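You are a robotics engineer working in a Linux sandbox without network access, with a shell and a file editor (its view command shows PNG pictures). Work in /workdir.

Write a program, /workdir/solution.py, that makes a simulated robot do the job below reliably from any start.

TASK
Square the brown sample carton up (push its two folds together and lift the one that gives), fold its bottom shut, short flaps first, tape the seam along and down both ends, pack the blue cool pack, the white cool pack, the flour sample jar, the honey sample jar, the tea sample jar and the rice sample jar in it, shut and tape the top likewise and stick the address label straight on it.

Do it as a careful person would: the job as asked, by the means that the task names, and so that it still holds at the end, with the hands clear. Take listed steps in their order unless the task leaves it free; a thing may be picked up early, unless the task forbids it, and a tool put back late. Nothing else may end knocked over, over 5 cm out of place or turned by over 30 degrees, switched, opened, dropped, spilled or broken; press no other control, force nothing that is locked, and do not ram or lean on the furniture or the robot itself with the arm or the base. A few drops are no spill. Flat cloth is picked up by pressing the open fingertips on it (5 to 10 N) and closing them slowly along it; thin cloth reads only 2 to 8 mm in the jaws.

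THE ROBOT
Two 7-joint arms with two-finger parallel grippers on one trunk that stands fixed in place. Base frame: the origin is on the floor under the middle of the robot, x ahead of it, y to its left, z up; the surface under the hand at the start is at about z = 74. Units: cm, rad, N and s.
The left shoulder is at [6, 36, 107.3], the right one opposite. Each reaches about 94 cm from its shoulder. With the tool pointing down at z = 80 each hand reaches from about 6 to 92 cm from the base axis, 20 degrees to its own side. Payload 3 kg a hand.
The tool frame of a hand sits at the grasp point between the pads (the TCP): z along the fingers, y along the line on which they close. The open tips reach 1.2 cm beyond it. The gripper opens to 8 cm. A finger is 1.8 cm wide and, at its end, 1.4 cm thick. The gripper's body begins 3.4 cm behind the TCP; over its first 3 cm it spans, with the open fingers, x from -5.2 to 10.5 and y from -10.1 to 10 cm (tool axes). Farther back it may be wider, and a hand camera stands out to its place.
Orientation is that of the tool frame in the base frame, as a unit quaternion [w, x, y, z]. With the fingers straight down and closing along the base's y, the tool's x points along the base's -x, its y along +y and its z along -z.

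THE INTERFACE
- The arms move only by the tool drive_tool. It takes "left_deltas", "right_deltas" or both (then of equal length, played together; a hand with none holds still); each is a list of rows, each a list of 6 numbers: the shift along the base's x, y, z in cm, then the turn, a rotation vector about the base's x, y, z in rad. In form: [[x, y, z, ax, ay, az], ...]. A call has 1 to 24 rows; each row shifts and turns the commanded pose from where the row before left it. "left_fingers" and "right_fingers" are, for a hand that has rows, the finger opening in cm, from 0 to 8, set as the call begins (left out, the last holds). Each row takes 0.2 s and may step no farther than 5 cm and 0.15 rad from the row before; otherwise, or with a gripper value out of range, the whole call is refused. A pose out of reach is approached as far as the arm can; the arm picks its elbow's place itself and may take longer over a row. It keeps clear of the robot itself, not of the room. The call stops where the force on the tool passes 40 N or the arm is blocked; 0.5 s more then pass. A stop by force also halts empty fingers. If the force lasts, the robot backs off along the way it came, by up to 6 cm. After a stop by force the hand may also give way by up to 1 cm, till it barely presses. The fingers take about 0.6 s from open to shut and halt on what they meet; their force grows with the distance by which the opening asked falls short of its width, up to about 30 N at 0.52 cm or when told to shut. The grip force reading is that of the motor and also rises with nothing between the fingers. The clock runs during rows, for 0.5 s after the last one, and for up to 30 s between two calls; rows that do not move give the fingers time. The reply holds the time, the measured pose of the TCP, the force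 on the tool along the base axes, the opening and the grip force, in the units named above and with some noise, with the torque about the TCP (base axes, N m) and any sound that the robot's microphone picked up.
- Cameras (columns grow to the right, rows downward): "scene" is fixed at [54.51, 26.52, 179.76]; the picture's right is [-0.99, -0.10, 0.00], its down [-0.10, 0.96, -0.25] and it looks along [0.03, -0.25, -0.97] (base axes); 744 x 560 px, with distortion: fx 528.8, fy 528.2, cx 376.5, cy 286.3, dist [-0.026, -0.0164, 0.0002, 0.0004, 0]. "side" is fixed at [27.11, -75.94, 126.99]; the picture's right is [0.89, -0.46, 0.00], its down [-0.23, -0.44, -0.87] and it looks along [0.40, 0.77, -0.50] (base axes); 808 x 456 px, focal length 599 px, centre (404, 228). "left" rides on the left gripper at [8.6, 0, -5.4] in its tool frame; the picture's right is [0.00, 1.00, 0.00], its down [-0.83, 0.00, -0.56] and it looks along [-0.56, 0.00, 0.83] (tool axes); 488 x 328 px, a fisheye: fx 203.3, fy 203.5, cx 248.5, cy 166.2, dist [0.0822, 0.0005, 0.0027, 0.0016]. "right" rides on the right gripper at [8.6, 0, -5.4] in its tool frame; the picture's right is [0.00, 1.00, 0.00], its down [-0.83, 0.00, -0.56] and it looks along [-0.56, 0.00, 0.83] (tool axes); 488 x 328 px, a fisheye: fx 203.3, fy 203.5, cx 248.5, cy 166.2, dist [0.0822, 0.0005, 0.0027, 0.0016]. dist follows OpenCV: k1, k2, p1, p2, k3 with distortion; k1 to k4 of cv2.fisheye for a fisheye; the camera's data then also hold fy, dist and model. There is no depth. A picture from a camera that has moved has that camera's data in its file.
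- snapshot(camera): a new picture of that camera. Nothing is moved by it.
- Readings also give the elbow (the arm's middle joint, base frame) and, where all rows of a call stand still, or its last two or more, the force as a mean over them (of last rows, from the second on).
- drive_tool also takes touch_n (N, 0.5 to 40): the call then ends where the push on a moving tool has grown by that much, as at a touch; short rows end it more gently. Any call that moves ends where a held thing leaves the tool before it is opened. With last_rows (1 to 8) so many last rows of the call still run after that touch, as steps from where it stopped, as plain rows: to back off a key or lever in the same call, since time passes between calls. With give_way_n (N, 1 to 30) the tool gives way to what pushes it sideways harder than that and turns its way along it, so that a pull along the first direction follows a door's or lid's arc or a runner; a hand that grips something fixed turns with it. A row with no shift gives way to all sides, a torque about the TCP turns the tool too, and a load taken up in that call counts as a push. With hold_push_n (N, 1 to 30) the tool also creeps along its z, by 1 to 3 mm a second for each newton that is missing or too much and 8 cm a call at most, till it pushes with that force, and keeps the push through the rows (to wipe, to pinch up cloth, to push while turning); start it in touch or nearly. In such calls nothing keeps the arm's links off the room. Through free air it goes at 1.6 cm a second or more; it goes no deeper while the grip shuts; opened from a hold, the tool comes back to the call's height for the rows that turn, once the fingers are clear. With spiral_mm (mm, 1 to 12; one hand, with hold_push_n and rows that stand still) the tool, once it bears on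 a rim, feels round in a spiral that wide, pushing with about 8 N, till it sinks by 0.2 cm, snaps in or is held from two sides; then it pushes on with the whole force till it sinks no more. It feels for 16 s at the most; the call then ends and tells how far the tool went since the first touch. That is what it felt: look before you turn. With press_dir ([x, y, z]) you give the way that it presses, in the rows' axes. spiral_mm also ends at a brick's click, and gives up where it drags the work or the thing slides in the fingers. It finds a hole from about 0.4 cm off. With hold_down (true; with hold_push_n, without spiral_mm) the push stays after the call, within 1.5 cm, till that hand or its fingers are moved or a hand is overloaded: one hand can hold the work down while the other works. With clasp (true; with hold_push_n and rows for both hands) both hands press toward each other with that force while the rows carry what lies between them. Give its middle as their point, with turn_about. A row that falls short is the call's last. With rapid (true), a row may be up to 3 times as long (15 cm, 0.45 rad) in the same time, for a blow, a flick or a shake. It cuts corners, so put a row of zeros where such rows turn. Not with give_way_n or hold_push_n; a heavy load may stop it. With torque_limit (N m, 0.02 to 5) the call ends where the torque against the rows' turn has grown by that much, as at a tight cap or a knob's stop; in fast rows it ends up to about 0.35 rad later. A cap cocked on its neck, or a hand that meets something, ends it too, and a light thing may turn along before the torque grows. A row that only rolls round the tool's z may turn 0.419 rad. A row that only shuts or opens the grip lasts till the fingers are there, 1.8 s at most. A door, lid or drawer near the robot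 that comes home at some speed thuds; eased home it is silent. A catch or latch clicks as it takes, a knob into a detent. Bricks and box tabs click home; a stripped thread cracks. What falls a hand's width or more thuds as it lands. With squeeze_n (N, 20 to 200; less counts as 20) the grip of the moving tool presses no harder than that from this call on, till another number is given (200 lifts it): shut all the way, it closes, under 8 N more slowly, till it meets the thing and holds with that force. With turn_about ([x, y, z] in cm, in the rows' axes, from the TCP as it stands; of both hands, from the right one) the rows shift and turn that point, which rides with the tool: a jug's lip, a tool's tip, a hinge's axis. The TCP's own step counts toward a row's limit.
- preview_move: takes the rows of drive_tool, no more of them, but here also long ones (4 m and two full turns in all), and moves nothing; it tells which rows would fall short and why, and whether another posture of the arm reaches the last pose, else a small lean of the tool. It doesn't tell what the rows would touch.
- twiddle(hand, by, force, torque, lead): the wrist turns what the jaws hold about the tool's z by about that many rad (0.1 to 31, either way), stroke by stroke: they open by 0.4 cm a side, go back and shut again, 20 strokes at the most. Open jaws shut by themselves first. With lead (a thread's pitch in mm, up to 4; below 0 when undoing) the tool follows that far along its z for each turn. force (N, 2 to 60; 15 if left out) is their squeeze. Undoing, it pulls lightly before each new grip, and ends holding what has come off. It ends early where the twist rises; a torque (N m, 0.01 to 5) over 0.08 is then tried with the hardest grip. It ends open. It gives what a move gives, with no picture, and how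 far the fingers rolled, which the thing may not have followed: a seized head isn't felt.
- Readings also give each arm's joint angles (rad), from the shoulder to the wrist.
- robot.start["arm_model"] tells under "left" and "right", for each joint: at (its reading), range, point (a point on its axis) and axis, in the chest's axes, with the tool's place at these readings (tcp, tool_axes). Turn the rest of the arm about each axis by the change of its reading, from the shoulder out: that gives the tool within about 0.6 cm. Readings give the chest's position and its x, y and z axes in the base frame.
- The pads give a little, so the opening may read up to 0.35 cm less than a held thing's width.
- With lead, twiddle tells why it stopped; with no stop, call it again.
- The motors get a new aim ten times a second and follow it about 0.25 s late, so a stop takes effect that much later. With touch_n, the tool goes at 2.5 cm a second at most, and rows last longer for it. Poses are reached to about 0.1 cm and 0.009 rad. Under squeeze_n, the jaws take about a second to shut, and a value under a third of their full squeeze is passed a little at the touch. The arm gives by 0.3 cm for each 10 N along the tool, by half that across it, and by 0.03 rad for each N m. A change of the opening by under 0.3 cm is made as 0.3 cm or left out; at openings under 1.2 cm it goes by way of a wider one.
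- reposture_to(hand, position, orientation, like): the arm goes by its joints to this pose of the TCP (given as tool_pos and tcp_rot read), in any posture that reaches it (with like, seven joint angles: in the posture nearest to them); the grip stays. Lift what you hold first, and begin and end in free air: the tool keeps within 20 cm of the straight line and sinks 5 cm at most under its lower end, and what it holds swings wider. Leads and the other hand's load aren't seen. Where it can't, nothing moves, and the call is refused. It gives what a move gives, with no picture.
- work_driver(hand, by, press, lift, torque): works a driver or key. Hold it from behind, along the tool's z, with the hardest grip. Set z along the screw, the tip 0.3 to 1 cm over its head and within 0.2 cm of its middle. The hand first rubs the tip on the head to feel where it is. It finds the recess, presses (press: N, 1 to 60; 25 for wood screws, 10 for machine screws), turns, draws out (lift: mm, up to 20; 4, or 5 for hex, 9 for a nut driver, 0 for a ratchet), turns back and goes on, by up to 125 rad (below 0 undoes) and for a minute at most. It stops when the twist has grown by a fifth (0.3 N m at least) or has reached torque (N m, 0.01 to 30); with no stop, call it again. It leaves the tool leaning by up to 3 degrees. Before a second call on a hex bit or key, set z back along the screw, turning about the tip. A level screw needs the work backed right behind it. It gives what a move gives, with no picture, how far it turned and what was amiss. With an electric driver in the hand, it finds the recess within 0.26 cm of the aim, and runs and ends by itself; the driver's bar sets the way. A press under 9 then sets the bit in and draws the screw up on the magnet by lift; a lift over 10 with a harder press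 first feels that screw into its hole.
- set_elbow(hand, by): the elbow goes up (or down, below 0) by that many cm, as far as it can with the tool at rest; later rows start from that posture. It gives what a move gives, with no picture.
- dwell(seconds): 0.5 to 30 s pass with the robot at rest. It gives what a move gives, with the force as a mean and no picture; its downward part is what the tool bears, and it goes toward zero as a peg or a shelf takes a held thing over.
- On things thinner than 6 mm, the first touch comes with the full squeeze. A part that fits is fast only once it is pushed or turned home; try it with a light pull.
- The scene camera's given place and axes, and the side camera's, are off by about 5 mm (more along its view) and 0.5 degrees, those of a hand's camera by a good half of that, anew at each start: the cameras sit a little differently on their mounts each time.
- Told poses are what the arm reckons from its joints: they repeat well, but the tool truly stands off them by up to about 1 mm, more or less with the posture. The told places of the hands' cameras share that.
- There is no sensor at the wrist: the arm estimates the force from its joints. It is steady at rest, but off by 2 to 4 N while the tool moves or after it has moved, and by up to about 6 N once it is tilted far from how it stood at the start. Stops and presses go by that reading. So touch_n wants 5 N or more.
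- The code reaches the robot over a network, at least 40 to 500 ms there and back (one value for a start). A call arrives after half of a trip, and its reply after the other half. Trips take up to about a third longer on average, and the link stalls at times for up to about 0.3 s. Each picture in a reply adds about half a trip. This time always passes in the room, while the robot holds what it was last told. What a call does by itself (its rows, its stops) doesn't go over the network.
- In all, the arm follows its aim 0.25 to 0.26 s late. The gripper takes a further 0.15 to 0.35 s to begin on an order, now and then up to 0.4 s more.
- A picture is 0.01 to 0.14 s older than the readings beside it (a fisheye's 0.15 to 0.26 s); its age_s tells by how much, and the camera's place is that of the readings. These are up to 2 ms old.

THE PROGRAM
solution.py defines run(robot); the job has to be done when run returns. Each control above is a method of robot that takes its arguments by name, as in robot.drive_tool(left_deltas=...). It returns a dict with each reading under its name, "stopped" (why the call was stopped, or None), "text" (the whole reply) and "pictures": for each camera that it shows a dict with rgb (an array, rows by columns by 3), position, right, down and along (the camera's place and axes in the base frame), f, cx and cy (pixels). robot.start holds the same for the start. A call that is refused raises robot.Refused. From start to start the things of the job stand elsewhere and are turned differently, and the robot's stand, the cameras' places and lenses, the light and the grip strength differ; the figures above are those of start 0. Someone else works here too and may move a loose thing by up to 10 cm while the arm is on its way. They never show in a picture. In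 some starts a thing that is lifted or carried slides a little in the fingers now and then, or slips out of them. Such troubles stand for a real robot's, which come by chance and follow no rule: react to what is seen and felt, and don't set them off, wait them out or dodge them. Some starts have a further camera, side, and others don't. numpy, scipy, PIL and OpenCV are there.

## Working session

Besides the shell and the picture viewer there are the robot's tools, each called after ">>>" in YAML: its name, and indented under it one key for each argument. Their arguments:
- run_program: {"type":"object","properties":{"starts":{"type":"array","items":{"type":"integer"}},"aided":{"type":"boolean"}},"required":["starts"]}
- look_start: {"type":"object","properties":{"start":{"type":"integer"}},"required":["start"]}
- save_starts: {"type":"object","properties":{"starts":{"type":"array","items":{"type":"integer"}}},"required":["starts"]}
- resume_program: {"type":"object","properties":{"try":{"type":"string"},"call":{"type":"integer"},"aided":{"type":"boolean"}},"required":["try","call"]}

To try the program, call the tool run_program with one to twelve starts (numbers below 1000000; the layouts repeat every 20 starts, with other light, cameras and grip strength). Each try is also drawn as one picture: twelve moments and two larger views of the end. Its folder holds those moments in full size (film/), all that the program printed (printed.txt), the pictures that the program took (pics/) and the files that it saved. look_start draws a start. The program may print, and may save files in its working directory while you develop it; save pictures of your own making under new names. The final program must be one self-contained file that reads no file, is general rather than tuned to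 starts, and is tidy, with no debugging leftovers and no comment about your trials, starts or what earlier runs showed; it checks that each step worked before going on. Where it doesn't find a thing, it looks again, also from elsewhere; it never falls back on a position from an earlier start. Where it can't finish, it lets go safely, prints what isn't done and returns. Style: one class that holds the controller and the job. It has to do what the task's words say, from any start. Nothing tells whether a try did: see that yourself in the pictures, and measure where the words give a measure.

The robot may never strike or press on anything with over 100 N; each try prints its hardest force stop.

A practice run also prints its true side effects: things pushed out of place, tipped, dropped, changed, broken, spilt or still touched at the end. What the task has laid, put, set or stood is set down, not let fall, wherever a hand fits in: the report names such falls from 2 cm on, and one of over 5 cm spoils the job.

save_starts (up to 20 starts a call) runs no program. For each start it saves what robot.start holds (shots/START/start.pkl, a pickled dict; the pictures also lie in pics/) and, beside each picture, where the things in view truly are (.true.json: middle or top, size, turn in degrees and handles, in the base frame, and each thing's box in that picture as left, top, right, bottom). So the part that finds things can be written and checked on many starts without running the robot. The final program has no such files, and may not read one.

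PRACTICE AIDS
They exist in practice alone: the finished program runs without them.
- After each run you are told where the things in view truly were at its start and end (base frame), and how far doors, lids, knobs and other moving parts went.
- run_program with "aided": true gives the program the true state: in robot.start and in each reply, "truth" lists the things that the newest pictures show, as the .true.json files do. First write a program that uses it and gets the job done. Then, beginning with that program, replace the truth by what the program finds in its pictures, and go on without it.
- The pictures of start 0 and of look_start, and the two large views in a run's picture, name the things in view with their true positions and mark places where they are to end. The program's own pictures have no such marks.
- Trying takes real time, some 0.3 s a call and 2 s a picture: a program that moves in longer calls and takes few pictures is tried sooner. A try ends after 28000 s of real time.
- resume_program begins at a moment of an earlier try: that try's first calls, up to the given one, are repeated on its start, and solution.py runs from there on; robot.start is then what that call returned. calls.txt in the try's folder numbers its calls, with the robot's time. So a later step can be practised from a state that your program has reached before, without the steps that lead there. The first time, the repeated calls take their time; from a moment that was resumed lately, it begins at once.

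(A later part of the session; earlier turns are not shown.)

```bash
cd /workdir/dev; ls; wc -l src/*; cat b; cat src/00_head.py
```

```text
b
cam.py
e1.py
e2.py
e3.py
e4.py
e5.py
e6.py
e7.py
f1.py
g1.py
g2.py
hdr.py
k1.py
k2.py
k3.py
kin.py
lay.py
lf
lg
lgs
lib0.py
mk.sh
mont.py
p1.py
p2.py
p2lib.py
p3.py
p3lib.py
p4.py
p5.py
p6.py
p7.py
sm
src
sub.py
t.py
t1.py
t_ik.py
v1.py
v2.py
v3.py
vis.py
vw.py
x1.py
x9.py
x_label_ok.py
xe.py
xs.py
zf.py
  107 src/00_head.py
  160 src/10_ctl.py
   67 src/15_cam.py
  151 src/17_fit.py
  408 src/30_work.py
  153 src/40_pack.py
   47 src/50_label.py
   27 src/60_job.py
   98 src/80_dev.py
   16 src/82_truth.py
    2 src/89_run.py
 1236 total
#!/usr/bin/env python3
"""build solution.py: ./b [final] [notruth] [from=RUN:STAGE] [until=STAGE] [check=a,b] [x=extra.py]"""
import sys, glob, base64, pickle, py_compile
a = dict((x.split('=', 1) + [1])[:2] for x in sys.argv[1:])
fs = sorted(glob.glob('/workdir/dev/src/*.py')); num = lambda f: int(f.split('/')[-1][:2])
src = ''.join(open(f).read() for f in fs if num(f) < 80)
if 'final' in a: src = src.rstrip() + '\n\n\ndef run(robot):\n    Packer(robot).run()\n'
else:
    cfg = {k: a[k] for k in ('until',) if k in a}; cfg['check'] = a.get('check', '').split(',')
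    if 'rows' in a: cfg['rows'] = int(a['rows'])
    if 'budget' in a: cfg['budget'] = int(a['budget'])
    if 'from' in a:
        r, st = a['from'].split(':'); d = glob.glob(f'/workdir/runs/{r}*')[0]; raw = open(f'{d}/state_{st}.pkl', 'rb').read()
        cfg['state'] = base64.b64encode(raw).decode(); print('resume', d.split('/')[-1], 'call', pickle.loads(raw).get('n', 0))
    src += f'\nCFG = {cfg!r}\n' + open('/workdir/dev/src/80_dev.py').read()
    if 'notruth' not in a: src += open('/workdir/dev/src/82_truth.py').read()
    if 'x' in a: src += open('/workdir/dev/' + a['x']).read()
    src += open('/workdir/dev/src/89_run.py').read()
open('/workdir/solution.py', 'w').write(src); py_compile.compile('/workdir/solution.py', doraise=True)
"""Erects a flat carton, tapes its bottom, packs it, tapes its top and labels it. Units: cm, degrees, N."""
import cv2
import numpy as np
from scipy import ndimage, optimize, stats
from scipy.spatial.transform import Rotation

X, Y, Z = np.eye(3)
HANDS = ('left', 'right')
ROWS = 24                       # the most that one call takes
TABLE, HIGH = 74.0, 106.0       # height of the table top, of a hand that is clear of everything
LONG, SHORT = 12.2, 8.7         # from the carton's middle to the middle of an end wall, of a side wall
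CARD, FLAP = .35, 8.6           # the card's thickness, a flap's length
BOTTOM_UP, TOP_UP = 92.9, 84.6  # height of the shut face with the carton upside down, upright
LANE, PARK = -20, -66           # y at which the carton is worked on, at which the tape gun waits
WORK, TAPE = 90, 20             # heading of the carton's long axis for packing, for taping
PACKING = (  # thing, lane, where along the carton it is set down, where its rim is then shoved to
    ('blue cool pack', -1, 2.5, 6.7), ('white cool pack', -1, -1.75, -6.7), ('flour sample jar', 1, 2.5, 7.15),
    ('honey sample jar', 1, 2.5, 2.5), ('tea sample jar', 1, -1.7, 0), ('rice sample jar', -1, 0, 0))
TINTS = {'brown': ((.26, .01, -.27), 16), 'orange': ((.52, 0, -.52), 12), 'red': ((.7, -.32, -.38), 12),
         'yellow': ((.47, .2, -.67), 9), 'green': ((-.36, .44, -.08), 22), 'blue': ((-.3, -.02, .32), 20)}
CHART, CELL = ((14, 112), (-84, 66)), .2  # the stretch of the table top that is charted, and how finely


def vec(*values):
    return np.array(values, float)


def unit(v):
    return np.asarray(v, float) / np.linalg.norm(v)


def sin(deg):
    return np.sin(np.radians(deg))


def cos(deg):
    return np.cos(np.radians(deg))


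def rot(axis, deg):
    return Rotation.from_rotvec(unit(axis) * np.radians(deg)).as_matrix()


def heading(deg):
    return vec(cos(deg), sin(deg), 0)


def bearing(v):
    return float(np.degrees(np.arctan2(v[1], v[0])))


def frame(z, x):
    """The tool's axes with the fingers along z and the camera's side toward x."""
    z = unit(z)
    x = unit(x - z * (x @ z))
    return np.column_stack([x, np.cross(z, x), z])


def leaning(side, deg, camera):
    """The tool's axes with the fingers down and the wrist leaning toward a side."""
    return frame(-Z * cos(deg) - side * sin(deg), camera)


def block(x, y, low, high):
    """The corners of a block of these half lengths, between two heights."""
    return np.array([(i * x, j * y, z) for i in (-1, 1) for j in (-1, 1) for z in (low, high)])


def drum(radius, low, high):
    return np.array([radius * heading(angle) + z * Z for angle in range(0, 360, 20) for z in (low, high)])


def placed(points, pose):
    """The points of a shape that stands at x, y and heading."""
    return points @ np.array([heading(pose[2]), heading(pose[2] + 90), Z]) + vec(*pose[:2], 0)


LID, PACK = drum(2.3, 76.9, 78.1), block(4.25, 2.5, 75, 76.4)
THINGS = {  # how well it has to fit, the headings to try, then the convex parts with their colours
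    'flat carton': (.42, range(-90, 90, 15), ('brown', block(13.6, 20.55, 74.2, 75))),
    'tape gun': (.33, range(0, 360, 10), ('red', drum(3.3, 79.8, 79.8)), ('orange', drum(5.35, 74.6, 79.5)),
                 ('red', block(6.25, 1.1, 75.2, 78.6) - (12.8, 2.83, 0))),
    'label': (.45, range(-40, 41, 20), ('white', block(3.3, 3.8, 81.5, 81.5) + 1.65 * X),
              ('black', block(5.9, 6, 74.3, 81.4) + 3.35 * X)),
    'blue cool pack': (.47, range(0, 180, 20), ('blue', PACK)),
    'white cool pack': (.47, range(0, 180, 20), ('white', PACK)),
    'flour sample jar': (.5, [0], ('red', LID)),
    'honey sample jar': (.5, [0], ('yellow', LID)),
    'tea sample jar': (.5, [0], ('green', LID)),
    'rice sample jar': (.5, [0], ('black', LID)),
}
FEEDER = np.vstack([block(6.3, 6.3, 74, 81.5) + 3.35 * X, block(5.2, 4.1, 81.5, 81.5)])
GUN = np.vstack([drum(5.8, 74, 80), block(15.8, 1.8, 74, 80) - (3.7, 4.4, 0)])
BODIES = {'label': FEEDER, 'tape gun': GUN, 'flat carton': block(13.6, 20.55, 74, 75.2),
          **{name: drum(2.4, 74, 78.1) if 'jar' in name else block(4.25, 2.5, 74, 76.4) for name, *_ in PACKING}}
PALM = np.array([(x, y, -3.4) for x in (-2.2, 2.2) for y in np.linspace(-10.1, 10.1, 9)]  # the hand's underside
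                + [(x, y, z) for x, z in ((-5.2, -4.5), (7.7, -4.9), (10.5, -4.9)) for y in (-1.8, 1.8)])


class Trouble(Exception):
    """A step did not work."""


class Slip(Trouble):
    """A held thing has left the fingers."""
```

```bash
cd /workdir/dev; cat src/10_ctl.py src/15_cam.py
```

```text
class Packer:
    def __init__(self, robot):
        self.robot = robot
        self.now = robot.start
        self.aim = {hand: self.pose(hand) for hand in HANDS}
        self.arms, self.chest = robot.start['arm_model'], vec(*robot.start['chest position'])
        self.middle, self.yaw = None, WORK
        self.level = BOTTOM_UP
        self.places = {}
        self.edge, self.back, self.wall = 22, 112, 53
        self.work_place = self.tape_place = self.gun_home = None
        self.gun_taken, self.gun_turn, self.gun_sunk, self.gun_reach = None, np.eye(3), 0, 0

    # ------------------------------------------------------------------ moving and feeling

    def pose(self, hand):
        w, x, y, z = self.now[hand + '_tcp_rot']
        return vec(*self.now[hand + '_tool_pos']), Rotation.from_quat([x, y, z, w]).as_matrix()

    def force(self, hand):
        return vec(*self.now[hand + '_force'])

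    def width(self, hand):
        return self.now[hand + '_gripper_width']

    def call(self, name, **args):
        reply = getattr(self.robot, name)(**args)
        if 'left_tool_pos' in reply:
            self.now = reply
        return reply

    def move(self, left=None, right=None, step=4., turn=.14, grip=None, **options):
        """Drives the hands through equally many poses; None in a pose keeps that part. Tells whether a touch ended it."""
        paths = {hand: path for hand, path in zip(HANDS, (left, right)) if path}
        rows, ends = {hand: [] for hand in paths}, {hand: [] for hand in paths}
        last = dict(self.aim)
        for poses in zip(*paths.values()):
            legs = {}
            for hand, (p, axes) in zip(paths, poses):
                p0, axes0 = last[hand]
                last[hand] = (p0 if p is None else p, axes0 if axes is None else axes)
                legs[hand] = (p0, axes0, last[hand][0] - p0, Rotation.from_matrix(last[hand][1] @ axes0.T).as_rotvec())
            count = max(1, *(int(np.ceil(max(np.linalg.norm(shift) / step, np.linalg.norm(spin) / turn) - 1e-6))
                             for _, _, shift, spin in legs.values()))
            for hand, (p0, axes0, shift, spin) in legs.items():
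                for k in range(1, count + 1):
                    rows[hand].append((np.r_[shift, spin] / count).tolist())
                    ends[hand].append((p0 + shift * k / count,
                                       Rotation.from_rotvec(spin * k / count).as_matrix() @ axes0))
        fingers = {hand + '_fingers': float(width) for hand, width in (grip or {}).items()}
        for first in range(0, len(next(iter(rows.values()))), ROWS):
            reply = self.call('drive_tool', **{hand + '_deltas': rows[hand][first:first + ROWS] for hand in paths},
                              **fingers, **options)
            for hand in paths:
                self.aim[hand] = ends[hand][first:first + ROWS][-1]
            short = 'out of reach' in reply['text'] and any(
                np.linalg.norm(self.aim[hand][0] - self.pose(hand)[0]) > .6 for hand in paths)
            if reply['stopped'] or 'out of reach' in reply['text']:
                self.aim.update({hand: self.pose(hand) for hand in paths})
            if 'left the tool' in (reply['stopped'] or ''):
                raise Slip(reply['stopped'])
            if reply['stopped'] and 'touch_n' in options and 'limit' not in reply['stopped']:
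                return True
            if reply['stopped'] or short:
                raise Trouble(reply['stopped'] or 'a pose is out of reach')
        return False

    def go(self, hand, *poses, width=None, **options):
        return self.move(**{hand: poses}, grip=None if width is None else {hand: width}, **options)

    def shift(self, hand, by, **options):
        return self.go(hand, (self.aim[hand][0] + by, None), **options)

    def both(self, poses, **options):
        return self.move([pair[0] for pair in poses], [pair[1] for pair in poses], **options)

    def grip(self, hand, width, **options):
        self.go(hand, *[(None, None)] * 4, width=width, **options)
        return self.width(hand)

    def wait(self, seconds):
        self.call('dwell', seconds=seconds)

    def press(self, hand, way, newtons, reach, stiffness=45., rest=None):
        """Moves along a way in short steps till the hand pushes that hard. Tells whether it does."""
        rest = self.force(hand) if rest is None else rest
        gone = 0
        for _ in range(int(reach / .15) + 1):
            lacking = newtons + (self.force(hand) - rest) @ way
            if lacking < 1 or gone >= reach:
                break
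            step = float(np.clip(lacking / stiffness, .08, .4))
            self.go(hand, (self.aim[hand][0] + step * way, None), (None, None))
            gone += step
        return newtons + (self.force(hand) - rest) @ way < 1

    def retire(self, *hands):
        """Lifts hands clear and takes them to the side."""
        self.move(**{hand: [self.rise(hand, 110)] for hand in hands})
        for hand in hands:
            self.carry(hand, vec(48, 28 if hand == 'left' else -48, 110))

    def carry(self, hand, p, spin=180., pitch=0.):
        """Takes a hand high over the table to a place, with the camera toward a heading and the elbow up.

        In a plain move the elbow would drift sideways as the wrist turns, and there is a wall beside it.
        """
        if self.aim[hand][0][2] < HIGH - .5:
            self.go(hand, self.rise(hand, HIGH))
        side = 1 if hand == 'left' else -1
        inward = np.arctan2(36 - side * p[1], p[0] - 6)
        self.swing(hand, vec(p[0], p[1], max(p[2], HIGH)), leaning(heading(spin), pitch, heading(spin)),
                   [inward, .2, 0, 2, 0, 1, inward + side * np.radians(spin - 180)])

    def swing(self, hand, p, axes, like):
        """Takes a hand to a pose with the arm in a posture like the given one, but with the elbow off the wall."""
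        def misfit(joints):
            tcp, tool, outmost = self.arm(hand, joints)
            return np.r_[tcp - p, 30 * Rotation.from_matrix(tool @ axes.T).as_rotvec(), .2 * (joints - like),
                         max(outmost + 4 - self.wall, 0)]

        low, high = np.array(self.arms[hand]['range']).T + [[.06], [-.06]]
        joints = optimize.least_squares(misfit, np.clip(like, low, high), bounds=(low, high), max_nfev=40).x
        reply = self.call('reposture_to', hand=hand, position=p.tolist(), like=joints.tolist(),
                          orientation=np.roll(Rotation.from_matrix(axes).as_quat(), 1).tolist())
        self.aim[hand] = self.pose(hand)
        if reply['stopped']:
            raise (Slip if 'left the tool' in reply['stopped'] else Trouble)(reply['stopped'])

    def arm(self, hand, joints):
        """The tool's place and axes at these joint angles, and the greatest y that the elbow's housing reaches."""
        model = self.arms[hand]
        turn, shift, hinges = np.eye(3), self.chest, []
        for point, axis, change in zip(np.array(model['point']), np.array(model['axis']), joints - np.array(model['at'])):
            hinges.append((turn @ point + shift, turn @ axis))
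            turn = turn @ rot(axis, np.degrees(change))
            shift = hinges[-1][0] - turn @ point
        elbow, axis = hinges[3]
        return turn @ model['tcp'] + shift, turn @ np.array(model['tool_axes']).T, elbow[1] + 7.2 * abs(axis[1]) + 6.3

    def rise(self, hand, z):
        """The pose of a hand, raised to at least that height."""
        p, axes = self.aim[hand]
        return vec(p[0], p[1], max(p[2], z)), axes

    # ------------------------------------------------------------------ the carton's frame

    @property
    def along(self):
        """The carton's long axis, toward its left or far end."""
        return heading(self.yaw)

    @property
    def across(self):
        """The carton's short axis, toward its near or left side."""
        return heading(self.yaw + 90)

    def at(self, along, across, z):
        return vec(*self.middle[:2], z) + along * self.along + across * self.across

    # ------------------------------------------------------------------ seeing

    @staticmethod
    def pixels(picture, points):
        """Where points of the base frame lie in a picture; nan behind the camera."""
        offset = points - np.asarray(picture['position'])
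        x, y, z = (offset @ np.asarray(picture[axis]) for axis in ('right', 'down', 'along'))
        k = picture.get('dist', np.zeros(5))
        if picture.get('model') == 'fisheye':
            radius = np.hypot(x, y) + 1e-9
            angle = np.arctan2(radius, z)
            gain = angle * np.polyval([*k[3::-1], 1], angle ** 2) / radius
            u, v = x * gain, y * gain
        else:
            z = np.where(z > 1, z, np.nan)
            x, y = x / z, y / z
            square = np.where(x * x + y * y < 1.2, x * x + y * y, np.nan)
            gain = np.polyval([k[4], k[1], k[0], 1], square)
            u = x * gain + 2 * k[2] * x * y + k[3] * (square + 2 * x * x)
            v = y * gain + 2 * k[3] * x * y + k[2] * (square + 2 * y * y)
        return picture['f'] * u + picture['cx'], picture.get('fy', picture['f']) * v + picture['cy']

    def colours(self, picture, points):
        """The colours that a picture shows at a grid of points."""
        u, v = (np.nan_to_num(p, nan=-9).astype(np.float32) for p in self.pixels(picture, points))
        return cv2.remap(picture['rgb'], u, v, cv2.INTER_LINEAR).astype(np.float32) + 2

    def chart(self, picture):
        """The picture as it falls on the table top, with colours relative to the top's own.

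        The chart's rows run along x and its columns along y.
        """
        x, y = np.meshgrid(*(np.arange(low, high, CELL) for low, high in CHART), indexing='ij')
        u, v = (np.nan_to_num(p, nan=-9).astype(np.float32)
                for p in self.pixels(picture, np.dstack([x, y, np.full_like(x, TABLE)])))
        rows, columns = picture['rgb'].shape[:2]
        seen = (u > 1) & (u < columns - 2) & (v > 1) & (v < rows - 2)
        if picture.get('model') == 'fisheye':
            seen &= (v < .66 * rows) & (np.hypot(u - columns / 2, v - rows / 2) < .47 * columns)
        rgb = cv2.GaussianBlur(cv2.remap(picture['rgb'], u, v, cv2.INTER_CUBIC).astype(np.float32), (0, 0), .8) + 2
        light = rgb.mean(axis=2)
        tint = rgb / light[..., None]
        grey = seen & (np.abs(tint - 1).max(axis=2) < .16) & (light > 50) & (x > self.edge) & (y > -75) & (y < 48)
        if grey.sum() < 500:
            raise Trouble('the table is not in view')
        own = np.median(tint[grey], axis=0)
        grey = seen & (np.abs(tint - own).max(axis=2) < .05) & (light > .7 * np.median(light[grey]))
        coarse = np.where(grey, light, np.nan)[::10, ::10]
        nearest = ndimage.distance_transform_edt(np.isnan(coarse), return_distances=False, return_indices=True)
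        ground = ndimage.gaussian_filter(ndimage.median_filter(coarse[tuple(nearest)], 11), 1.5)
        rgb /= own * cv2.resize(ground, light.shape[::-1])[..., None]
        return {'eye': np.asarray(picture['position']), 'rgb': rgb, 'seen': seen}

    @staticmethod
    def cells(chart, points):
        """Where points of the base frame lie in a chart, as rows and columns."""
        eye = chart['eye']
        fallen = eye + (points - eye) * ((eye[2] - TABLE) / (eye[2] - points[..., 2]))[..., None]
        return (fallen[..., :2] - np.array(CHART)[:, 0]) / CELL

    @staticmethod
    def place(chart, cell, z):
        """The point at that height which lies at a row and column of a chart."""
        eye = chart['eye']
        fallen = vec(*(np.asarray(cell) * CELL + np.array(CHART)[:, 0]), TABLE)
        return eye + (fallen - eye) * (eye[2] - z) / (eye[2] - TABLE)
```

```bash
cd /workdir/dev; cat src/17_fit.py
```

```text
    @staticmethod
    def likeness(chart, colour):
        """How much each cell of a chart has that colour, from 0 to 1."""
        light = chart['rgb'].mean(axis=2)
        tint = chart['rgb'] / light[..., None] - 1
        strength = np.linalg.norm(tint, axis=2)
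        if colour == 'white':
            like = np.clip((light - 1.02) / .2, 0, 1) * np.clip((.3 - strength) / .1, 0, 1)
        elif colour == 'black':
            like = np.clip((.85 - light) / .35, 0, 1) * np.clip((.4 - strength) / .15, 0, 1)
        else:
            own, spread = vec(*TINTS[colour][0]), TINTS[colour][1]
            share = tint @ unit(own)
            off = np.degrees(np.arccos(np.clip(share / (strength + 1e-6), -1, 1)))
            like = np.clip(1.5 * share / np.linalg.norm(own) - .3, 0, 1) * np.clip(2 - off / spread, 0, 1)
        return np.where(chart['seen'], like, 0).astype(np.float32)

    def contrast(self, chart, like, corners, margin):
        """How well the outline of a convex body parts a colour from its surroundings, at most 1."""
        hull = cv2.convexHull(self.cells(chart, corners).astype(np.float32))[:, 0].astype(float)
        hull = np.vstack([hull, hull[:1]])
        sides = np.diff(hull, axis=0)
        lengths = np.linalg.norm(sides, axis=1) + 1e-9
        run = np.r_[0, np.cumsum(lengths)]
        marks = (np.arange(96) + .5) / 96 * run[-1]
        side = np.searchsorted(run, marks) - 1
        way = sides[side] / lengths[side, None]
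        edge, outward = hull[side] + way * (marks - run[side])[:, None], way[:, ::-1] * (1, -1) * margin / CELL
        inner, outer, *seen = (ndimage.map_coordinates(layer, (edge + k * outward).T, order=1)
                               for layer, k in ((like, -1), (like, 1), (chart['seen'], -2), (chart['seen'], 2)))
        seen = seen[0] & seen[1]
        return float(((inner - outer) * seen).sum() / max(seen.sum(), 60))

    def fit(self, chart, parts, guesses, margin=.4):
        """Finds, from guesses on, the x, y and heading at which convex parts fit their likenesses best, and how well."""
        def misfit(pose, stage):
            return -np.mean([self.contrast(chart, layers[stage], placed(corners, pose), widths[stage])
                             for layers, corners in blurred])

        size = max(np.linalg.norm(corners[:, :2], axis=1).max() for _, corners in parts)
        widths = max(2 * margin, size / 12), margin
        blurred = [([cv2.GaussianBlur(like, (0, 0), blur / CELL) for blur in (.75 * widths[0], margin / 2)], corners)
                   for like, corners in parts]
        found = []
        for pose in sorted(guesses, key=lambda guess: misfit(guess, 0))[:4]:
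            for stage, width in enumerate(widths):
                simplex = pose + np.vstack([0 * X, np.diag([width, width, np.degrees(width / size)])])
                best = optimize.minimize(misfit, pose, (stage,), 'Nelder-Mead', options={
                    'initial_simplex': simplex, 'xatol': .02, 'fatol': 1e-3, 'maxfev': 150})
                pose = best.x
            found.append((-best.fun, pose))
        return max(found, key=lambda pair: pair[0], default=(0, None))

    def patches(self, chart, like, part):
        """The middles of the most marked patches of a colour that are about as large as a part."""
        small, radius = like[::2, ::2], np.ptp(part[:, :2], axis=0).mean() / 2
        inner, outer = (cv2.GaussianBlur(small, (0, 0), k * radius / CELL / 2) for k in (.5, 1.1))
        relief = inner - outer
        peaks = np.argwhere((relief == ndimage.maximum_filter(relief, int(radius / CELL / 2))) & (relief > .06))
        peaks = peaks[np.argsort(-relief[tuple(peaks.T)])[:6]]
        return [self.place(chart, 2 * peak, part[:, 2].mean()) for peak in peaks]

    def blank(self, chart, like, corners):
        hull = cv2.convexHull(np.round(self.cells(chart, corners)[:, ::-1]).astype(np.int32))
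        cv2.fillConvexPoly(like, hull, 0)

    def sight(self, chart, name):
        """How well a thing shows in a chart, and its x, y and heading."""
        _, headings, *parts = THINGS[name]
        parts = [(self.likeness(chart, colour), corners) for colour, corners in parts]
        like, corners = parts[0]
        for other in {'label', 'tape gun'} & set(self.places) - {name}:
            self.blank(chart, like, placed(BODIES[other], self.places[other]))
        if self.middle is not None:
            self.blank(chart, like, self.carton_body())
        guesses = [vec(*(p - placed(corners.mean(axis=0), (0, 0, yaw)))[:2], yaw)
                   for p in self.patches(chart, like, corners) if self.edge - 1 < p[0] < 95 for yaw in headings]
        return self.fit(chart, parts, guesses)

    def look(self, camera):
        return self.chart(self.call('snapshot', camera=camera)['pictures'][camera])

    def view(self, hand, x, y, z=112):
        """The chart from a hand that is taken there."""
        self.carry(hand, vec(x, y, z))
        self.go(hand, (vec(x, y, z), None), (None, None), (None, None), width=8)
        return self.look(hand)

    def spot(self, name, *charts):
        """Notes where a thing is, if one of the charts shows it. Tells whether one does."""
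        score, place = max((self.sight(chart, name) for chart in charts), key=lambda pair: pair[0])
        self.note('spot', name, round(score, 2), place)
        if score > THINGS[name][0]:
            self.places[name] = place
        return score > THINGS[name][0]

    def search(self, name):
        """Looks for a thing all over the table, from one place after another."""
        for hand, x, y in (('left', 40, 25), ('left', 62, 30), ('left', 58, 5), ('right', 40, -35), ('right', 62, -45)):
            if self.spot(name, self.view(hand, x, y)):
                return
            self.retire(hand)
        if not self.spot(name, self.look('scene')):
            raise Trouble(f'the {name} was not found')

    def find(self, name, hand, height):
        """Where a thing is now, seen from close by."""
        for _ in range(4):
            x, y, _ = self.places[name]
            if not self.spot(name, self.view(hand, max(x - 4, 32), float(np.clip(y, -64, 38)), height)):
                self.search(name)
            elif np.linalg.norm(self.places[name][:2] - (x, y)) < 4:
                return self.places[name]
        raise Trouble(f'the {name} is not seen well from close by')

    def measure_table(self, charts):
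        """Finds the table's near edge, the wall at its left and the foot of whatever stands at its back."""
        x, y = (np.arange(low, high, CELL) for low, high in CHART)
        edges, walls, feet = [(.06, self.edge)], [(.06, self.wall)], [self.back]
        for chart in charts:
            rgb = cv2.GaussianBlur(chart['rgb'], (0, 0), 2)
            seen = ndimage.binary_erosion(chart['seen'], iterations=8)
            steps = [np.linalg.norm(np.roll(rgb, 3, axis) - np.roll(rgb, -3, axis), axis=2) for axis in (0, 1)]
            edges += [(np.percentile(steps[0][row, seen[row]], 30), x[row]) for row in np.flatnonzero(x < 55)
                      if seen[row].sum() > 250]
            walls += [(np.percentile(steps[1][rows, column], 30), y[column]) for column in np.flatnonzero(y > 48)
                      if (rows := seen[:, column] & (x > 48)).sum() > 100]
            warm = ((rgb[..., 0] - rgb[..., 2]) / rgb.mean(axis=2) > .06).astype(np.float32) * seen
            for name, body in (('flat carton', block(15.5, 22.5, 74, 75)), ('tape gun', GUN), ('label', FEEDER)):
                self.blank(chart, warm, placed(body, self.places[name]))
            warm = cv2.erode(warm, np.ones((10, 25), np.uint8))[:, (y > -32) & (y < -2)].any(axis=1)
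            feet += list(x[warm & (x > self.places['flat carton'][0])][:1] - 1)
        self.edge, self.wall, self.back = max(edges)[1], max(walls)[1], min(feet)

    def survey(self):
        """Finds all things, and the places where there is room to work."""
        self.retire(*HANDS)
        charts = []
        for x in (36, 58):
            self.both([[(vec(x, y, 112), None) for y in (26, -30)]] * 3, grip={'left': 8, 'right': 8})
            charts += [self.look(hand) for hand in HANDS]
        for name in THINGS:
            if not self.spot(name, *charts):
                self.search(name)
        self.measure_table(charts)
        self.note('table', self.edge, self.wall, self.back)
        self.work_place = vec(min(max(54, self.edge + 10), self.back - 12), LANE, TABLE)
        self.tape_place = vec(min(max(57, self.edge + 13), self.back - 17.5), LANE, TABLE)
        self.retire('left')
```

```bash
cd /workdir/dev; cat src/30_work.py
```

```text
    # ------------------------------------------------------------------ squaring up and turning over

    @staticmethod
    def stop_at(p, left, lean=6):
        """The pose in which the sides of the left fingers stand at a point of the left fold."""
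        axes = leaning(left, lean, left)
        return p - axes @ vec(-.9, 0, 1.2), axes

    @staticmethod
    def lifter(p, left):
        """The pose in which the inner edge of the right hand's outer finger lies at a point of the right fold."""
        axes = leaning(-left, 7, np.cross(Z, left))
        return p - axes @ vec(0, -4, 1.2), axes

    @staticmethod
    def corner(angle, left):
        """From the left fold to the right one, with the tube opened by that angle."""
        return -(23.7 + 17 * cos(angle) + .4 * sin(angle)) * left + 17 * sin(angle) * Z

    def clear_fold(self):
        """Slides the flat carton to the right till there is room for the hand at its left fold. Tells its place."""
        for _ in range(3):
            x, y, yaw = self.find('flat carton', 'right', 112)
            left, bodies = heading(yaw + 90), self.obstacles(but='flat carton')
            hand = self.underside(*self.stop_at(vec(x, y, TABLE + .4) + 22.6 * left, left), 4)
            shift = max((-gone * Y for gone in (0, *np.arange(3., 15))),
                        key=lambda shift: min(self.room(hand + shift, bodies), 1.2 + .6 * shift.any()) + shift[1] / 50
                        - .6 * shift.any())
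            self.note('fold', self.room(hand, bodies), shift)
            if not shift.any():
                break
            self.go('right', (vec(x, y, 100), frame(-Z, -heading(yaw))))
            self.drag('right', vec(x, y, 75.1), shift, 8)
            self.places['flat carton'] = self.places['flat carton'] + shift
        return self.places.pop('flat carton')

    def square_up(self):
        """Pushes the two folds together and lifts the right one, and takes the tube to the work place meanwhile."""
        x, y, yaw = self.clear_fold()
        left = heading(yaw + 90)

        def squeeze():
            return (self.force('left') - self.force('right')) @ left / 2

        def hands(lean=6):
            return self.stop_at(near, left, lean), self.lifter(far, left)

        near, far = vec(x, y, TABLE + 22) + 22.6 * left, vec(x, y, TABLE + 22) - 22.7 * left
        path = [hands()]
        near, far = near - 19 * Z, far - 19 * Z
        self.both(path + [hands()], grip={'left': 4, 'right': 8})
        near, far = near - 2.62 * Z, far - 2.15 * Z
        self.both([hands()], step=1)
        rest = squeeze()
        for step in [1.4] + [.1] * 16:
            near, far = near - step * left, far + step * left
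            self.both([hands()] * 2, step=.3)
            if squeeze() - rest > 5:
                break
        else:
            raise Trouble('the two folds were not felt')
        far = far + 3 * Z + .15 * left
        self.both([hands()], step=.6)
        for _ in range(4):
            far = far + .2 * left
            self.both([hands()] * 2)
            if squeeze() - rest > 28:
                raise Trouble('the fold does not give')
        self.middle, self.yaw = vec(min(self.work_place[0], self.back - 16), LANE, TABLE), WORK
        start, end, path = near - .1 * left, self.at(12.5, 0, near[2]), []
        aside = start - left * max(start[1] - end[1], 0) / left[1]
        for angle in np.arange(20, 81, 2.5):
            slid, turned = np.interp(angle, [28, 45], [0, 1]), np.interp(angle, [42, 65], [0, 1])
            left = heading(90 + yaw * (1 - turned))
            near = start + slid * (aside - start) + turned * (end - aside) + np.interp(angle, [20, 32], [0, 1.2]) * Z
            far = near + self.corner(angle, left)
            path.append(hands(np.interp(angle, [52, 76], [6, 28])))
        self.both(path, step=2)
        near, far = near - .4 * Z, near + self.corner(82, left) - Z
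        self.both([hands(28)], step=.5)
        self.set_creases()

    def set_creases(self):
        """Bends the tube past square by its upper right corner and holds it there, so that it comes to rest square."""
        def edge(pose):
            return pose[0] + pose[1] @ vec(0, -4, 1.2)

        def arc(start, end):
            return 17 * ((cos(start) - cos(end)) * Y + (sin(end) - sin(start)) * Z)

        if not self.press('right', -Z, 22, 3.5, rest=0 * Z):
            raise Trouble('the tube did not open')
        angle, base = 82., edge(self.pose('right'))[2] + .1 - 17 * sin(82)
        self.shift('left', Y, step=.25)
        self.go('left', (self.aim['left'][0] + 8 * Z, None), (self.aim['left'][0] + 16 * Y + 25 * Z, leaning(Y, 0, Y)))
        for _ in range(20):
            ahead, outward = angle + (4 if angle < 126 else 2), sin(angle) * Z - cos(angle) * Y
            push = self.force('right') @ outward
            if angle < 100 and push < 5:
                raise Trouble('the tube fell shut again')
            ease = np.clip((push - np.interp(angle, [88, 100, 125], [22, 14, 6])) / 60, -.15, .3)
            self.go('right', (self.aim['right'][0] + arc(angle, ahead) + ease * outward, None), (None, None))
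            angle = ahead
            if angle > 115:
                angle = 180 - np.degrees(np.arcsin(min(1, (edge(self.pose('right'))[2] - base + .35 * cos(angle)) / 17)))
            self.note('angle', angle)
            if angle > 134 or angle > 124 and self.force('right') @ (outward - Y) > 18:
                break
        self.wait(16)
        back = [(self.aim['right'][0] + arc(angle, to) + .6 * Z, None) for to in np.linspace(angle, 100, 7)]
        self.go('right', *back, (back[-1][0] + 6 * Z - 3 * Y, None), step=2)

    def roll_over(self, axis, half, centre, size, grasp, roll, to, yaw=0.):
        """Clasps the carton between the fingertips of both hands and sets it down turned by a right angle.

        It is clasped along the axis at the grasp point; size is its half length across that axis and its half height.
        """
        def hands(point, gap, angle, swivel=0.):
            pair = []
            for outward in (axis, -axis):
                axes = rot(Z, swivel) @ rot(axis, angle) @ leaning(outward, 80, Z)
                pair.append((point + rot(Z, swivel) @ outward * gap - axes @ vec(.9, 0, 1.2), axes))
            return pair

        def squeeze():
            return (self.force('left') - self.force('right')) @ axis / 2

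        high = vec(*grasp[:2], max(grasp[2] + 6, min(self.aim[hand][0][2] for hand in HANDS)))
        self.both([hands(high, half + 5, roll), hands(grasp, half + 3, roll)], grip={'left': 3, 'right': 3})
        rest, gap = squeeze(), half + .2
        self.both([hands(grasp, gap, roll)], step=.8)
        for _ in range(6):
            gap -= .22
            self.both([hands(grasp, gap, roll)] * 2)
            if squeeze() - rest > 6.5:
                break
        else:
            raise Trouble('the carton was not felt between the hands')
        path = []
        for part in np.linspace(0, 1, 10):
            middle = centre + part * (to - centre)
            middle[2] = TABLE + size[0] * sin(90 * part) + size[1] * cos(90 * part) + 1.2
            point = middle + rot(Z, yaw * part) @ rot(axis, 90 * part) @ (grasp - centre)
            path.append(hands(point, gap, roll + 90 * part, yaw * part))
        self.both(path, step=2)
        point = point - 1.1 * Z
        self.both([hands(point, gap, roll + 90, yaw)] * 2, step=.4)
        self.both([hands(point, gap + 1, roll + 90, yaw), hands(point, gap + 4, roll + 90, yaw)], step=1)
        self.middle, self.yaw = to, self.yaw + yaw

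    def stand_up(self):
        """Stands the tube on its top flaps."""
        self.roll_over(self.along, LONG + CARD / 2, self.at(0, 0, TABLE + 8.85), (13.6, 8.85),
                       self.at(0, 3, TABLE + 15), -45, self.work_place, WORK - self.yaw)
        self.move(*[[(self.aim[hand][0] + 18 * Z, None)] for hand in HANDS])

    def turn_upright(self):
        """Rolls the carton over an end onto its taped bottom."""
        half, middle = SHORT + CARD / 2, self.middle
        self.roll_over(self.across, half, self.at(0, 0, TABLE + 9.45), (12.4, 9.45), self.at(-4, 0, 90), -45, middle)
        self.roll_over(self.across, half, self.at(0, 0, TABLE + 12.4), (9.45, 12.4), self.at(.5, 0, 92.5), -90, middle)
        self.move(*[[(self.aim[hand][0] + 20 * Z, None)] for hand in HANDS])
        self.level = TOP_UP

    def swivel(self, to, yaw):
        """Takes the open carton by a long flap and slides it to another place and heading."""
        def holding(height):
            return self.at(0, -SHORT, self.level + height), frame(-Z, -self.along)

        self.go('right', self.rise('right', self.level + 16), holding(16), width=5)
        self.go('right', holding(6.6), step=2)
        if not .1 < self.grip('right', 0) < .8:
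            raise Trouble('the long flap is not in the fingers')
        start, first, path = self.middle, self.yaw, []
        for part in np.linspace(0, 1, 10):
            self.middle, self.yaw = start + part * (to - start), first + part * (yaw - first)
            path.append(holding(6.65))
        self.go('right', *path, turn=.08, step=1.5)
        self.grip('right', 5)
        self.go('right', holding(16))

    # ------------------------------------------------------------------ folding

    def on_flap(self, hinge, outward, angle, radius, lean, camera, width=8.):
        """The pose in which the inner finger of an open hand lies on a flap that is folded in by that angle."""
        flap, normal = Z * cos(angle) - outward * sin(angle), outward * cos(angle) + Z * sin(angle)
        axes = leaning(outward, lean, camera)
        tip = hinge + radius * flap + normal * (CARD / 2 + .7 * abs(cos(lean + angle)))
        return tip - axes @ vec(0, -(width / 2 + .7) * np.sign(axes[:, 1] @ outward), 1.2), axes

    def fold_short_flaps(self, depth):
        """Bends both short flaps well past level, since they spring back."""
        def hands(angle, off=0., up=0.):
            lean = np.interp(angle, [45, 100, 150], [35, 15, 8])
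            return [self.on_flap(self.at(end * (LONG + off), -2.7, self.level - .6 + up), end * self.along,
                                 angle, 4.2, lean, self.across) for end in (1, -1)]

        self.both([hands(0, 8, 14), hands(0, 6), hands(0, 1.5)], grip={'left': 8, 'right': 8})
        self.both([hands(angle) for angle in np.linspace(0, depth, 20)], step=1)
        self.wait(11)
        self.both([hands(angle) for angle in np.linspace(depth, 60, 6)] + [hands(50, 5, 3), hands(50, 6, 14)], step=2)

    def on_long_flap(self, side, along, angle, off=0., up=0., radius=5., lean=40.):
        hinge = self.at(along, side * (SHORT + off), self.level - .2 + up)
        return self.on_flap(hinge, side * self.across, angle, radius, lean, -self.along)

    def fold_long_flaps(self):
        """Folds both long flaps at once, so that their pushes cancel. They spring back part of the way."""
        def hands(angle, off=0., up=0.):
            return [self.on_long_flap(side, 0, angle, off, up) for side in (1, -1)]

        self.both([hands(0, 7, 14), hands(0, 5), hands(0, 1.5)], grip={'left': 8, 'right': 8})
        self.both([hands(angle) for angle in np.linspace(0, 94, 19)], step=1.2)
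        self.wait(3)
        self.both([hands(70), hands(50), hands(45, 2, 2), hands(45, 8, 10)], step=2)

    def trap_short_flaps(self):
        """Brings the near long flap over the short ones while the right hand holds these down.

        The contents keep them from being bent far enough to rest level. The left hand turns the flap by its end, since
        a push would slide the carton.
        """
        axes = leaning(-self.across, 14, self.across)

        def holder(across, height):
            return self.at(0, across, self.level + height) - axes @ vec(0, 0, 1.2), axes

        def pincher(angle, off=0., up=0.):
            turn = rot(self.along, angle)
            return self.at(10.5 + off, SHORT, self.level - .2 + up) + 6.8 * turn @ Z, turn @ leaning(self.along, 80, Z)

        self.both([(pincher(0, 10, 10), holder(-1.2, 16)), (pincher(0, 5), holder(-1.2, 5))], grip={'left': 4, 'right': 8})
        self.both([(pincher(0, 3), holder(-2.2, 3.3)), (pincher(0), holder(-2.2, -.6))], step=1)
        if not .1 < self.grip('left', 0) < .8:
            raise Trouble('the long flap is not in the fingers')
        self.go('left', *[pincher(angle) for angle in np.linspace(4, 70, 18)])
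        self.go('right', holder(-2.6, 3), holder(-4, 10), holder(-4, 18))
        self.wait(8)
        self.go('left', *[pincher(angle) for angle in range(62, 37, -6)])
        self.grip('left', 2.5)
        self.go('left', pincher(38, 6), pincher(20, 10, 14), step=2)

    def fold_top_flaps(self):
        """Folds the near long flap on and holds the carton by it while the far one is folded."""
        def near(angle, off=0., up=0.):
            return self.on_long_flap(1, 0, angle, off, up)

        def far(angle, off=0., up=0.):
            return self.on_long_flap(-1, 0, angle, off, up, np.interp(angle, [45, 80], [7, 5]))

        self.both([(near(20, 7, 14), far(0, 7, 14)), (near(20, 4), far(0, 5)), (near(20), far(0, 2))],
                  grip={'left': 8, 'right': 8})
        rest = self.force('left')
        self.go('left', *[near(angle) for angle in range(25, 91, 5)], (None, None), step=1.2)
        if not self.press('left', -Z, 22, 2.5, rest=rest):
            raise Trouble('the near long flap is not under the left hand')
        self.go('right', *[far(angle) for angle in range(0, 96, 5)], step=1.2)
        self.wait(3)
        self.both([(near(*pose), far(*pose)) for pose in ((70,), (50,), (45, 2, 2), (45, 8, 10))], step=2)

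    def hold_seam(self):
        """The left hand presses both long flaps down at the near end, a finger on each."""
        axes = leaning(-self.along, 9, -self.along)

        def holder(height):
            return self.at(-8.8, 0, self.level + height) - axes @ vec(.9, 0, 1.2), axes

        self.go('left', holder(12), holder(7), (None, None), width=6)
        rest = self.force('left')
        self.go('left', holder(.1), (None, None), step=.8)
        if not self.press('left', -Z, 19, 2.5, rest=rest):
            raise Trouble('the long flaps are not under the left hand')

    # ------------------------------------------------------------------ taping

    @staticmethod
    def on_handle(place):
        """The pose in which the tape gun is held where it lies."""
        return placed(vec(-8.3, -2.83, 76.9), place), frame(-Z, -heading(place[2]))

    def handle_line(self):
        """The way that the held gun's handle runs and where it passes the pads, in the tool's axes.

        The camera sees it from close by, so its width in the picture tells how far off it is.
        """
        picture = self.call('snapshot', camera='right')['pictures']['right']
        p, axes = self.pose('right')
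        eye = (np.asarray(picture['position']) - p) @ axes
        grid = np.dstack(np.broadcast_arrays(np.arange(2, 8.3, .25)[:, None], np.arange(-4, 4, .01), -1.7))
        rgb = self.colours(picture, grid @ axes.T + p)
        points = []
        for row, redness in zip(grid, ndimage.gaussian_filter1d(rgb @ (1, -2, 1) / rgb.sum(axis=2), 2)):
            middle = np.median(redness[360:440])
            runs = ndimage.label(redness > middle / 2)[0]
            if middle > .1 and runs[400]:
                ends = row[runs == runs[400]][[0, -1]]
                points.append(eye + (ends.mean(axis=0) - eye) * 2.2 / (ends[1, 1] - ends[0, 1] + 1e-6))
        if len(points) < 15:
            raise Slip('the tape gun is not seen in the fingers')
        points = np.array(points)
        slopes = [stats.theilslopes(points[:, k], points[:, 0])[0] for k in (1, 2)]
        way = vec(1, *slopes)
        return unit(way), np.median(points - points[:, :1] * way, axis=0)

    def gauge_gun(self):
        """Notes how the gun has turned and sunk in the fingers since it was taken."""
        (first, start), (way, point) = self.gun_taken, self.handle_line()
        self.gun_turn = Rotation.align_vectors([way], [first])[0].as_matrix()
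        self.gun_sunk = (point - start)[2]
        self.note('gauge', np.degrees(Rotation.from_matrix(self.gun_turn).as_rotvec()), self.gun_sunk)

    def with_gun(self, p, axes):
        """The pose that puts the gun where a hand that held it true would put it from this pose."""
        return p - self.gun_sunk * axes[:, 2], axes @ self.gun_turn.T

    def take_gun(self, lift):
        for _ in range(4):
            p, axes = self.on_handle(self.find('tape gun', 'right', 100))
            self.gun_home = self.places['tape gun'] if self.gun_home is None else self.gun_home
            self.gun_reach = 18.76
            self.go('right', (p + 20 * Z, axes), (p + 5 * Z, axes), width=6)
            if self.go('right', (p, axes), step=.5, touch_n=12) or not 1.8 < self.grip('right', 0) < 2.5:
                self.grip('right', 6)
                continue
            try:
                self.gun_taken = self.handle_line()
                self.shift('right', 3 * Z, step=1)
                self.shift('right', (lift - 3) * Z, step=3)
                self.gauge_gun()
                return
            except Trouble:
                pass
        raise Trouble('the tape gun is not in the fingers')

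    def put_gun(self, place):
        p, axes = self.on_handle(place)
        self.go('right', (vec(*p[:2], min(self.aim['right'][0][2], 107)), axes), (p + 8 * Z, axes), step=3, turn=.1)
        self.go('right', (p + .1 * Z, axes), step=.5, touch_n=14)
        self.grip('right', 6)
        self.shift('right', 25 * Z)
        self.places['tape gun'] = place

    def park_gun(self):
        """Lays the tape gun far to the right, out of the way of the hand."""
        self.put_gun(vec(float(np.clip(self.gun_home[0], self.edge + 18, 68)), PARK + 2.83, 0))

    def gun_at(self, along, height, pitch):
        """The pose that puts the gun's roller there on the seam's plane, with the handle raised by that angle."""
        nose = cos(pitch) * self.along - sin(pitch) * Z
        back = sin(pitch) * self.along + cos(pitch) * Z
        return self.with_gun(self.at(along, 0, self.level + height) - self.gun_reach * nose + 3.08 * back,
                             frame(np.cross(back, nose), -nose))

    def roll_on(self, along, height, pitch, way, newtons, stiffness, reach):
        """Feels for the carton with the roller, from that place on. Tells how far it went."""
        start = self.gun_at(along, height, pitch)
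        self.go('right', start, (None, None), (None, None), step=.3)
        self.press('right', way, newtons, reach, stiffness)
        return (self.aim['right'][0] - start[0]) @ way

    def tape_seam(self):
        """Rolls the tape up the far end, along the seam and down the near end, and cuts it there."""
        end = LONG + CARD / 2
        aside = self.gun_at(6, 4, 86)
        self.go('right', (aside[0] - 18 * self.across, aside[1]), self.gun_at(end + 4, 4, 86), step=3, turn=.1)
        self.gauge_gun()
        self.go('right', self.gun_at(end + 4, 4, 86), self.gun_at(end + 3.5, -5.5, 86), step=3, turn=.1)
        far = end + 2.1 - self.roll_on(end + 2.4, -5.5, 86, -self.along, 4.5, 14, 2.4)
        self.go('right', self.gun_at(far, -5.5, 86), self.gun_at(far, 0, 86), self.gun_at(far, .9, 86),
                self.gun_at(far - .4, 1.8, 86), step=.6)
        self.gauge_gun()
        top = 1.7 - self.roll_on(far - 1.2, 1.7, 86, -Z, 10, 35, 2)
        self.note('far', far - end, 'top', top)
        self.go('right', self.gun_at(far - 4, top, 88), self.gun_at(far - 8.5, top, 88), step=.6)
        self.hold_side()
        self.gun_reach += top - .87
        near = -end - .8
        for along, height, pitch in ((0, .75, 70), (-6, .55, 52), (near + 1, .4, 40), (near - .7, .4, 40)):
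            self.go('right', self.gun_at(along, height, pitch), step=1, turn=.06)
        self.go('right', self.gun_at(near - 1.7, .3, 40), self.gun_at(near - 1.9, -.8, 40), step=.4)
        self.gauge_gun()
        wall = near - 1.3 + self.roll_on(near - 1.6, -.8, 40, self.along, 4.5, 14, 2)
        self.note('near', wall - near)
        for height in (-.8, -2.5, -4, -5.5):
            self.go('right', self.gun_at(wall, height, 40), step=.6)
        for pitch in (48, 52, 56, 60):
            self.go('right', self.gun_at(wall, -5.5, pitch), turn=.04)
            if 'snap' in self.now['text']:
                break
        else:
            raise Trouble('the tape was not cut')
        self.go('right', self.gun_at(near - 4, -5, pitch), self.gun_at(near - 4, 5, pitch), step=1.5)
        self.shift('right', -18 * self.across + 6 * self.along)
        self.shift('left', 3 * Z, step=1.5)

    def hold_side(self):
        """The tape now holds the flaps; the left hand makes way for the gun and holds the carton by its edge."""
        axes = leaning(self.across, 12, self.across)

        def holder(along, across, height):
            return self.at(along, across, self.level + height) - axes @ vec(.9, 0, 1.2), axes

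        self.shift('left', 2 * Z, step=.7)
        self.go('left', (self.aim['left'][0] + 6 * self.across, None), holder(-7, 11, 2), holder(0, 8.3, 2),
                holder(0, 8.3, .5), (None, None), width=8, step=3)
        if not self.press('left', -Z, 15, 1.5):
            raise Trouble('the carton is not under the left hand')
```

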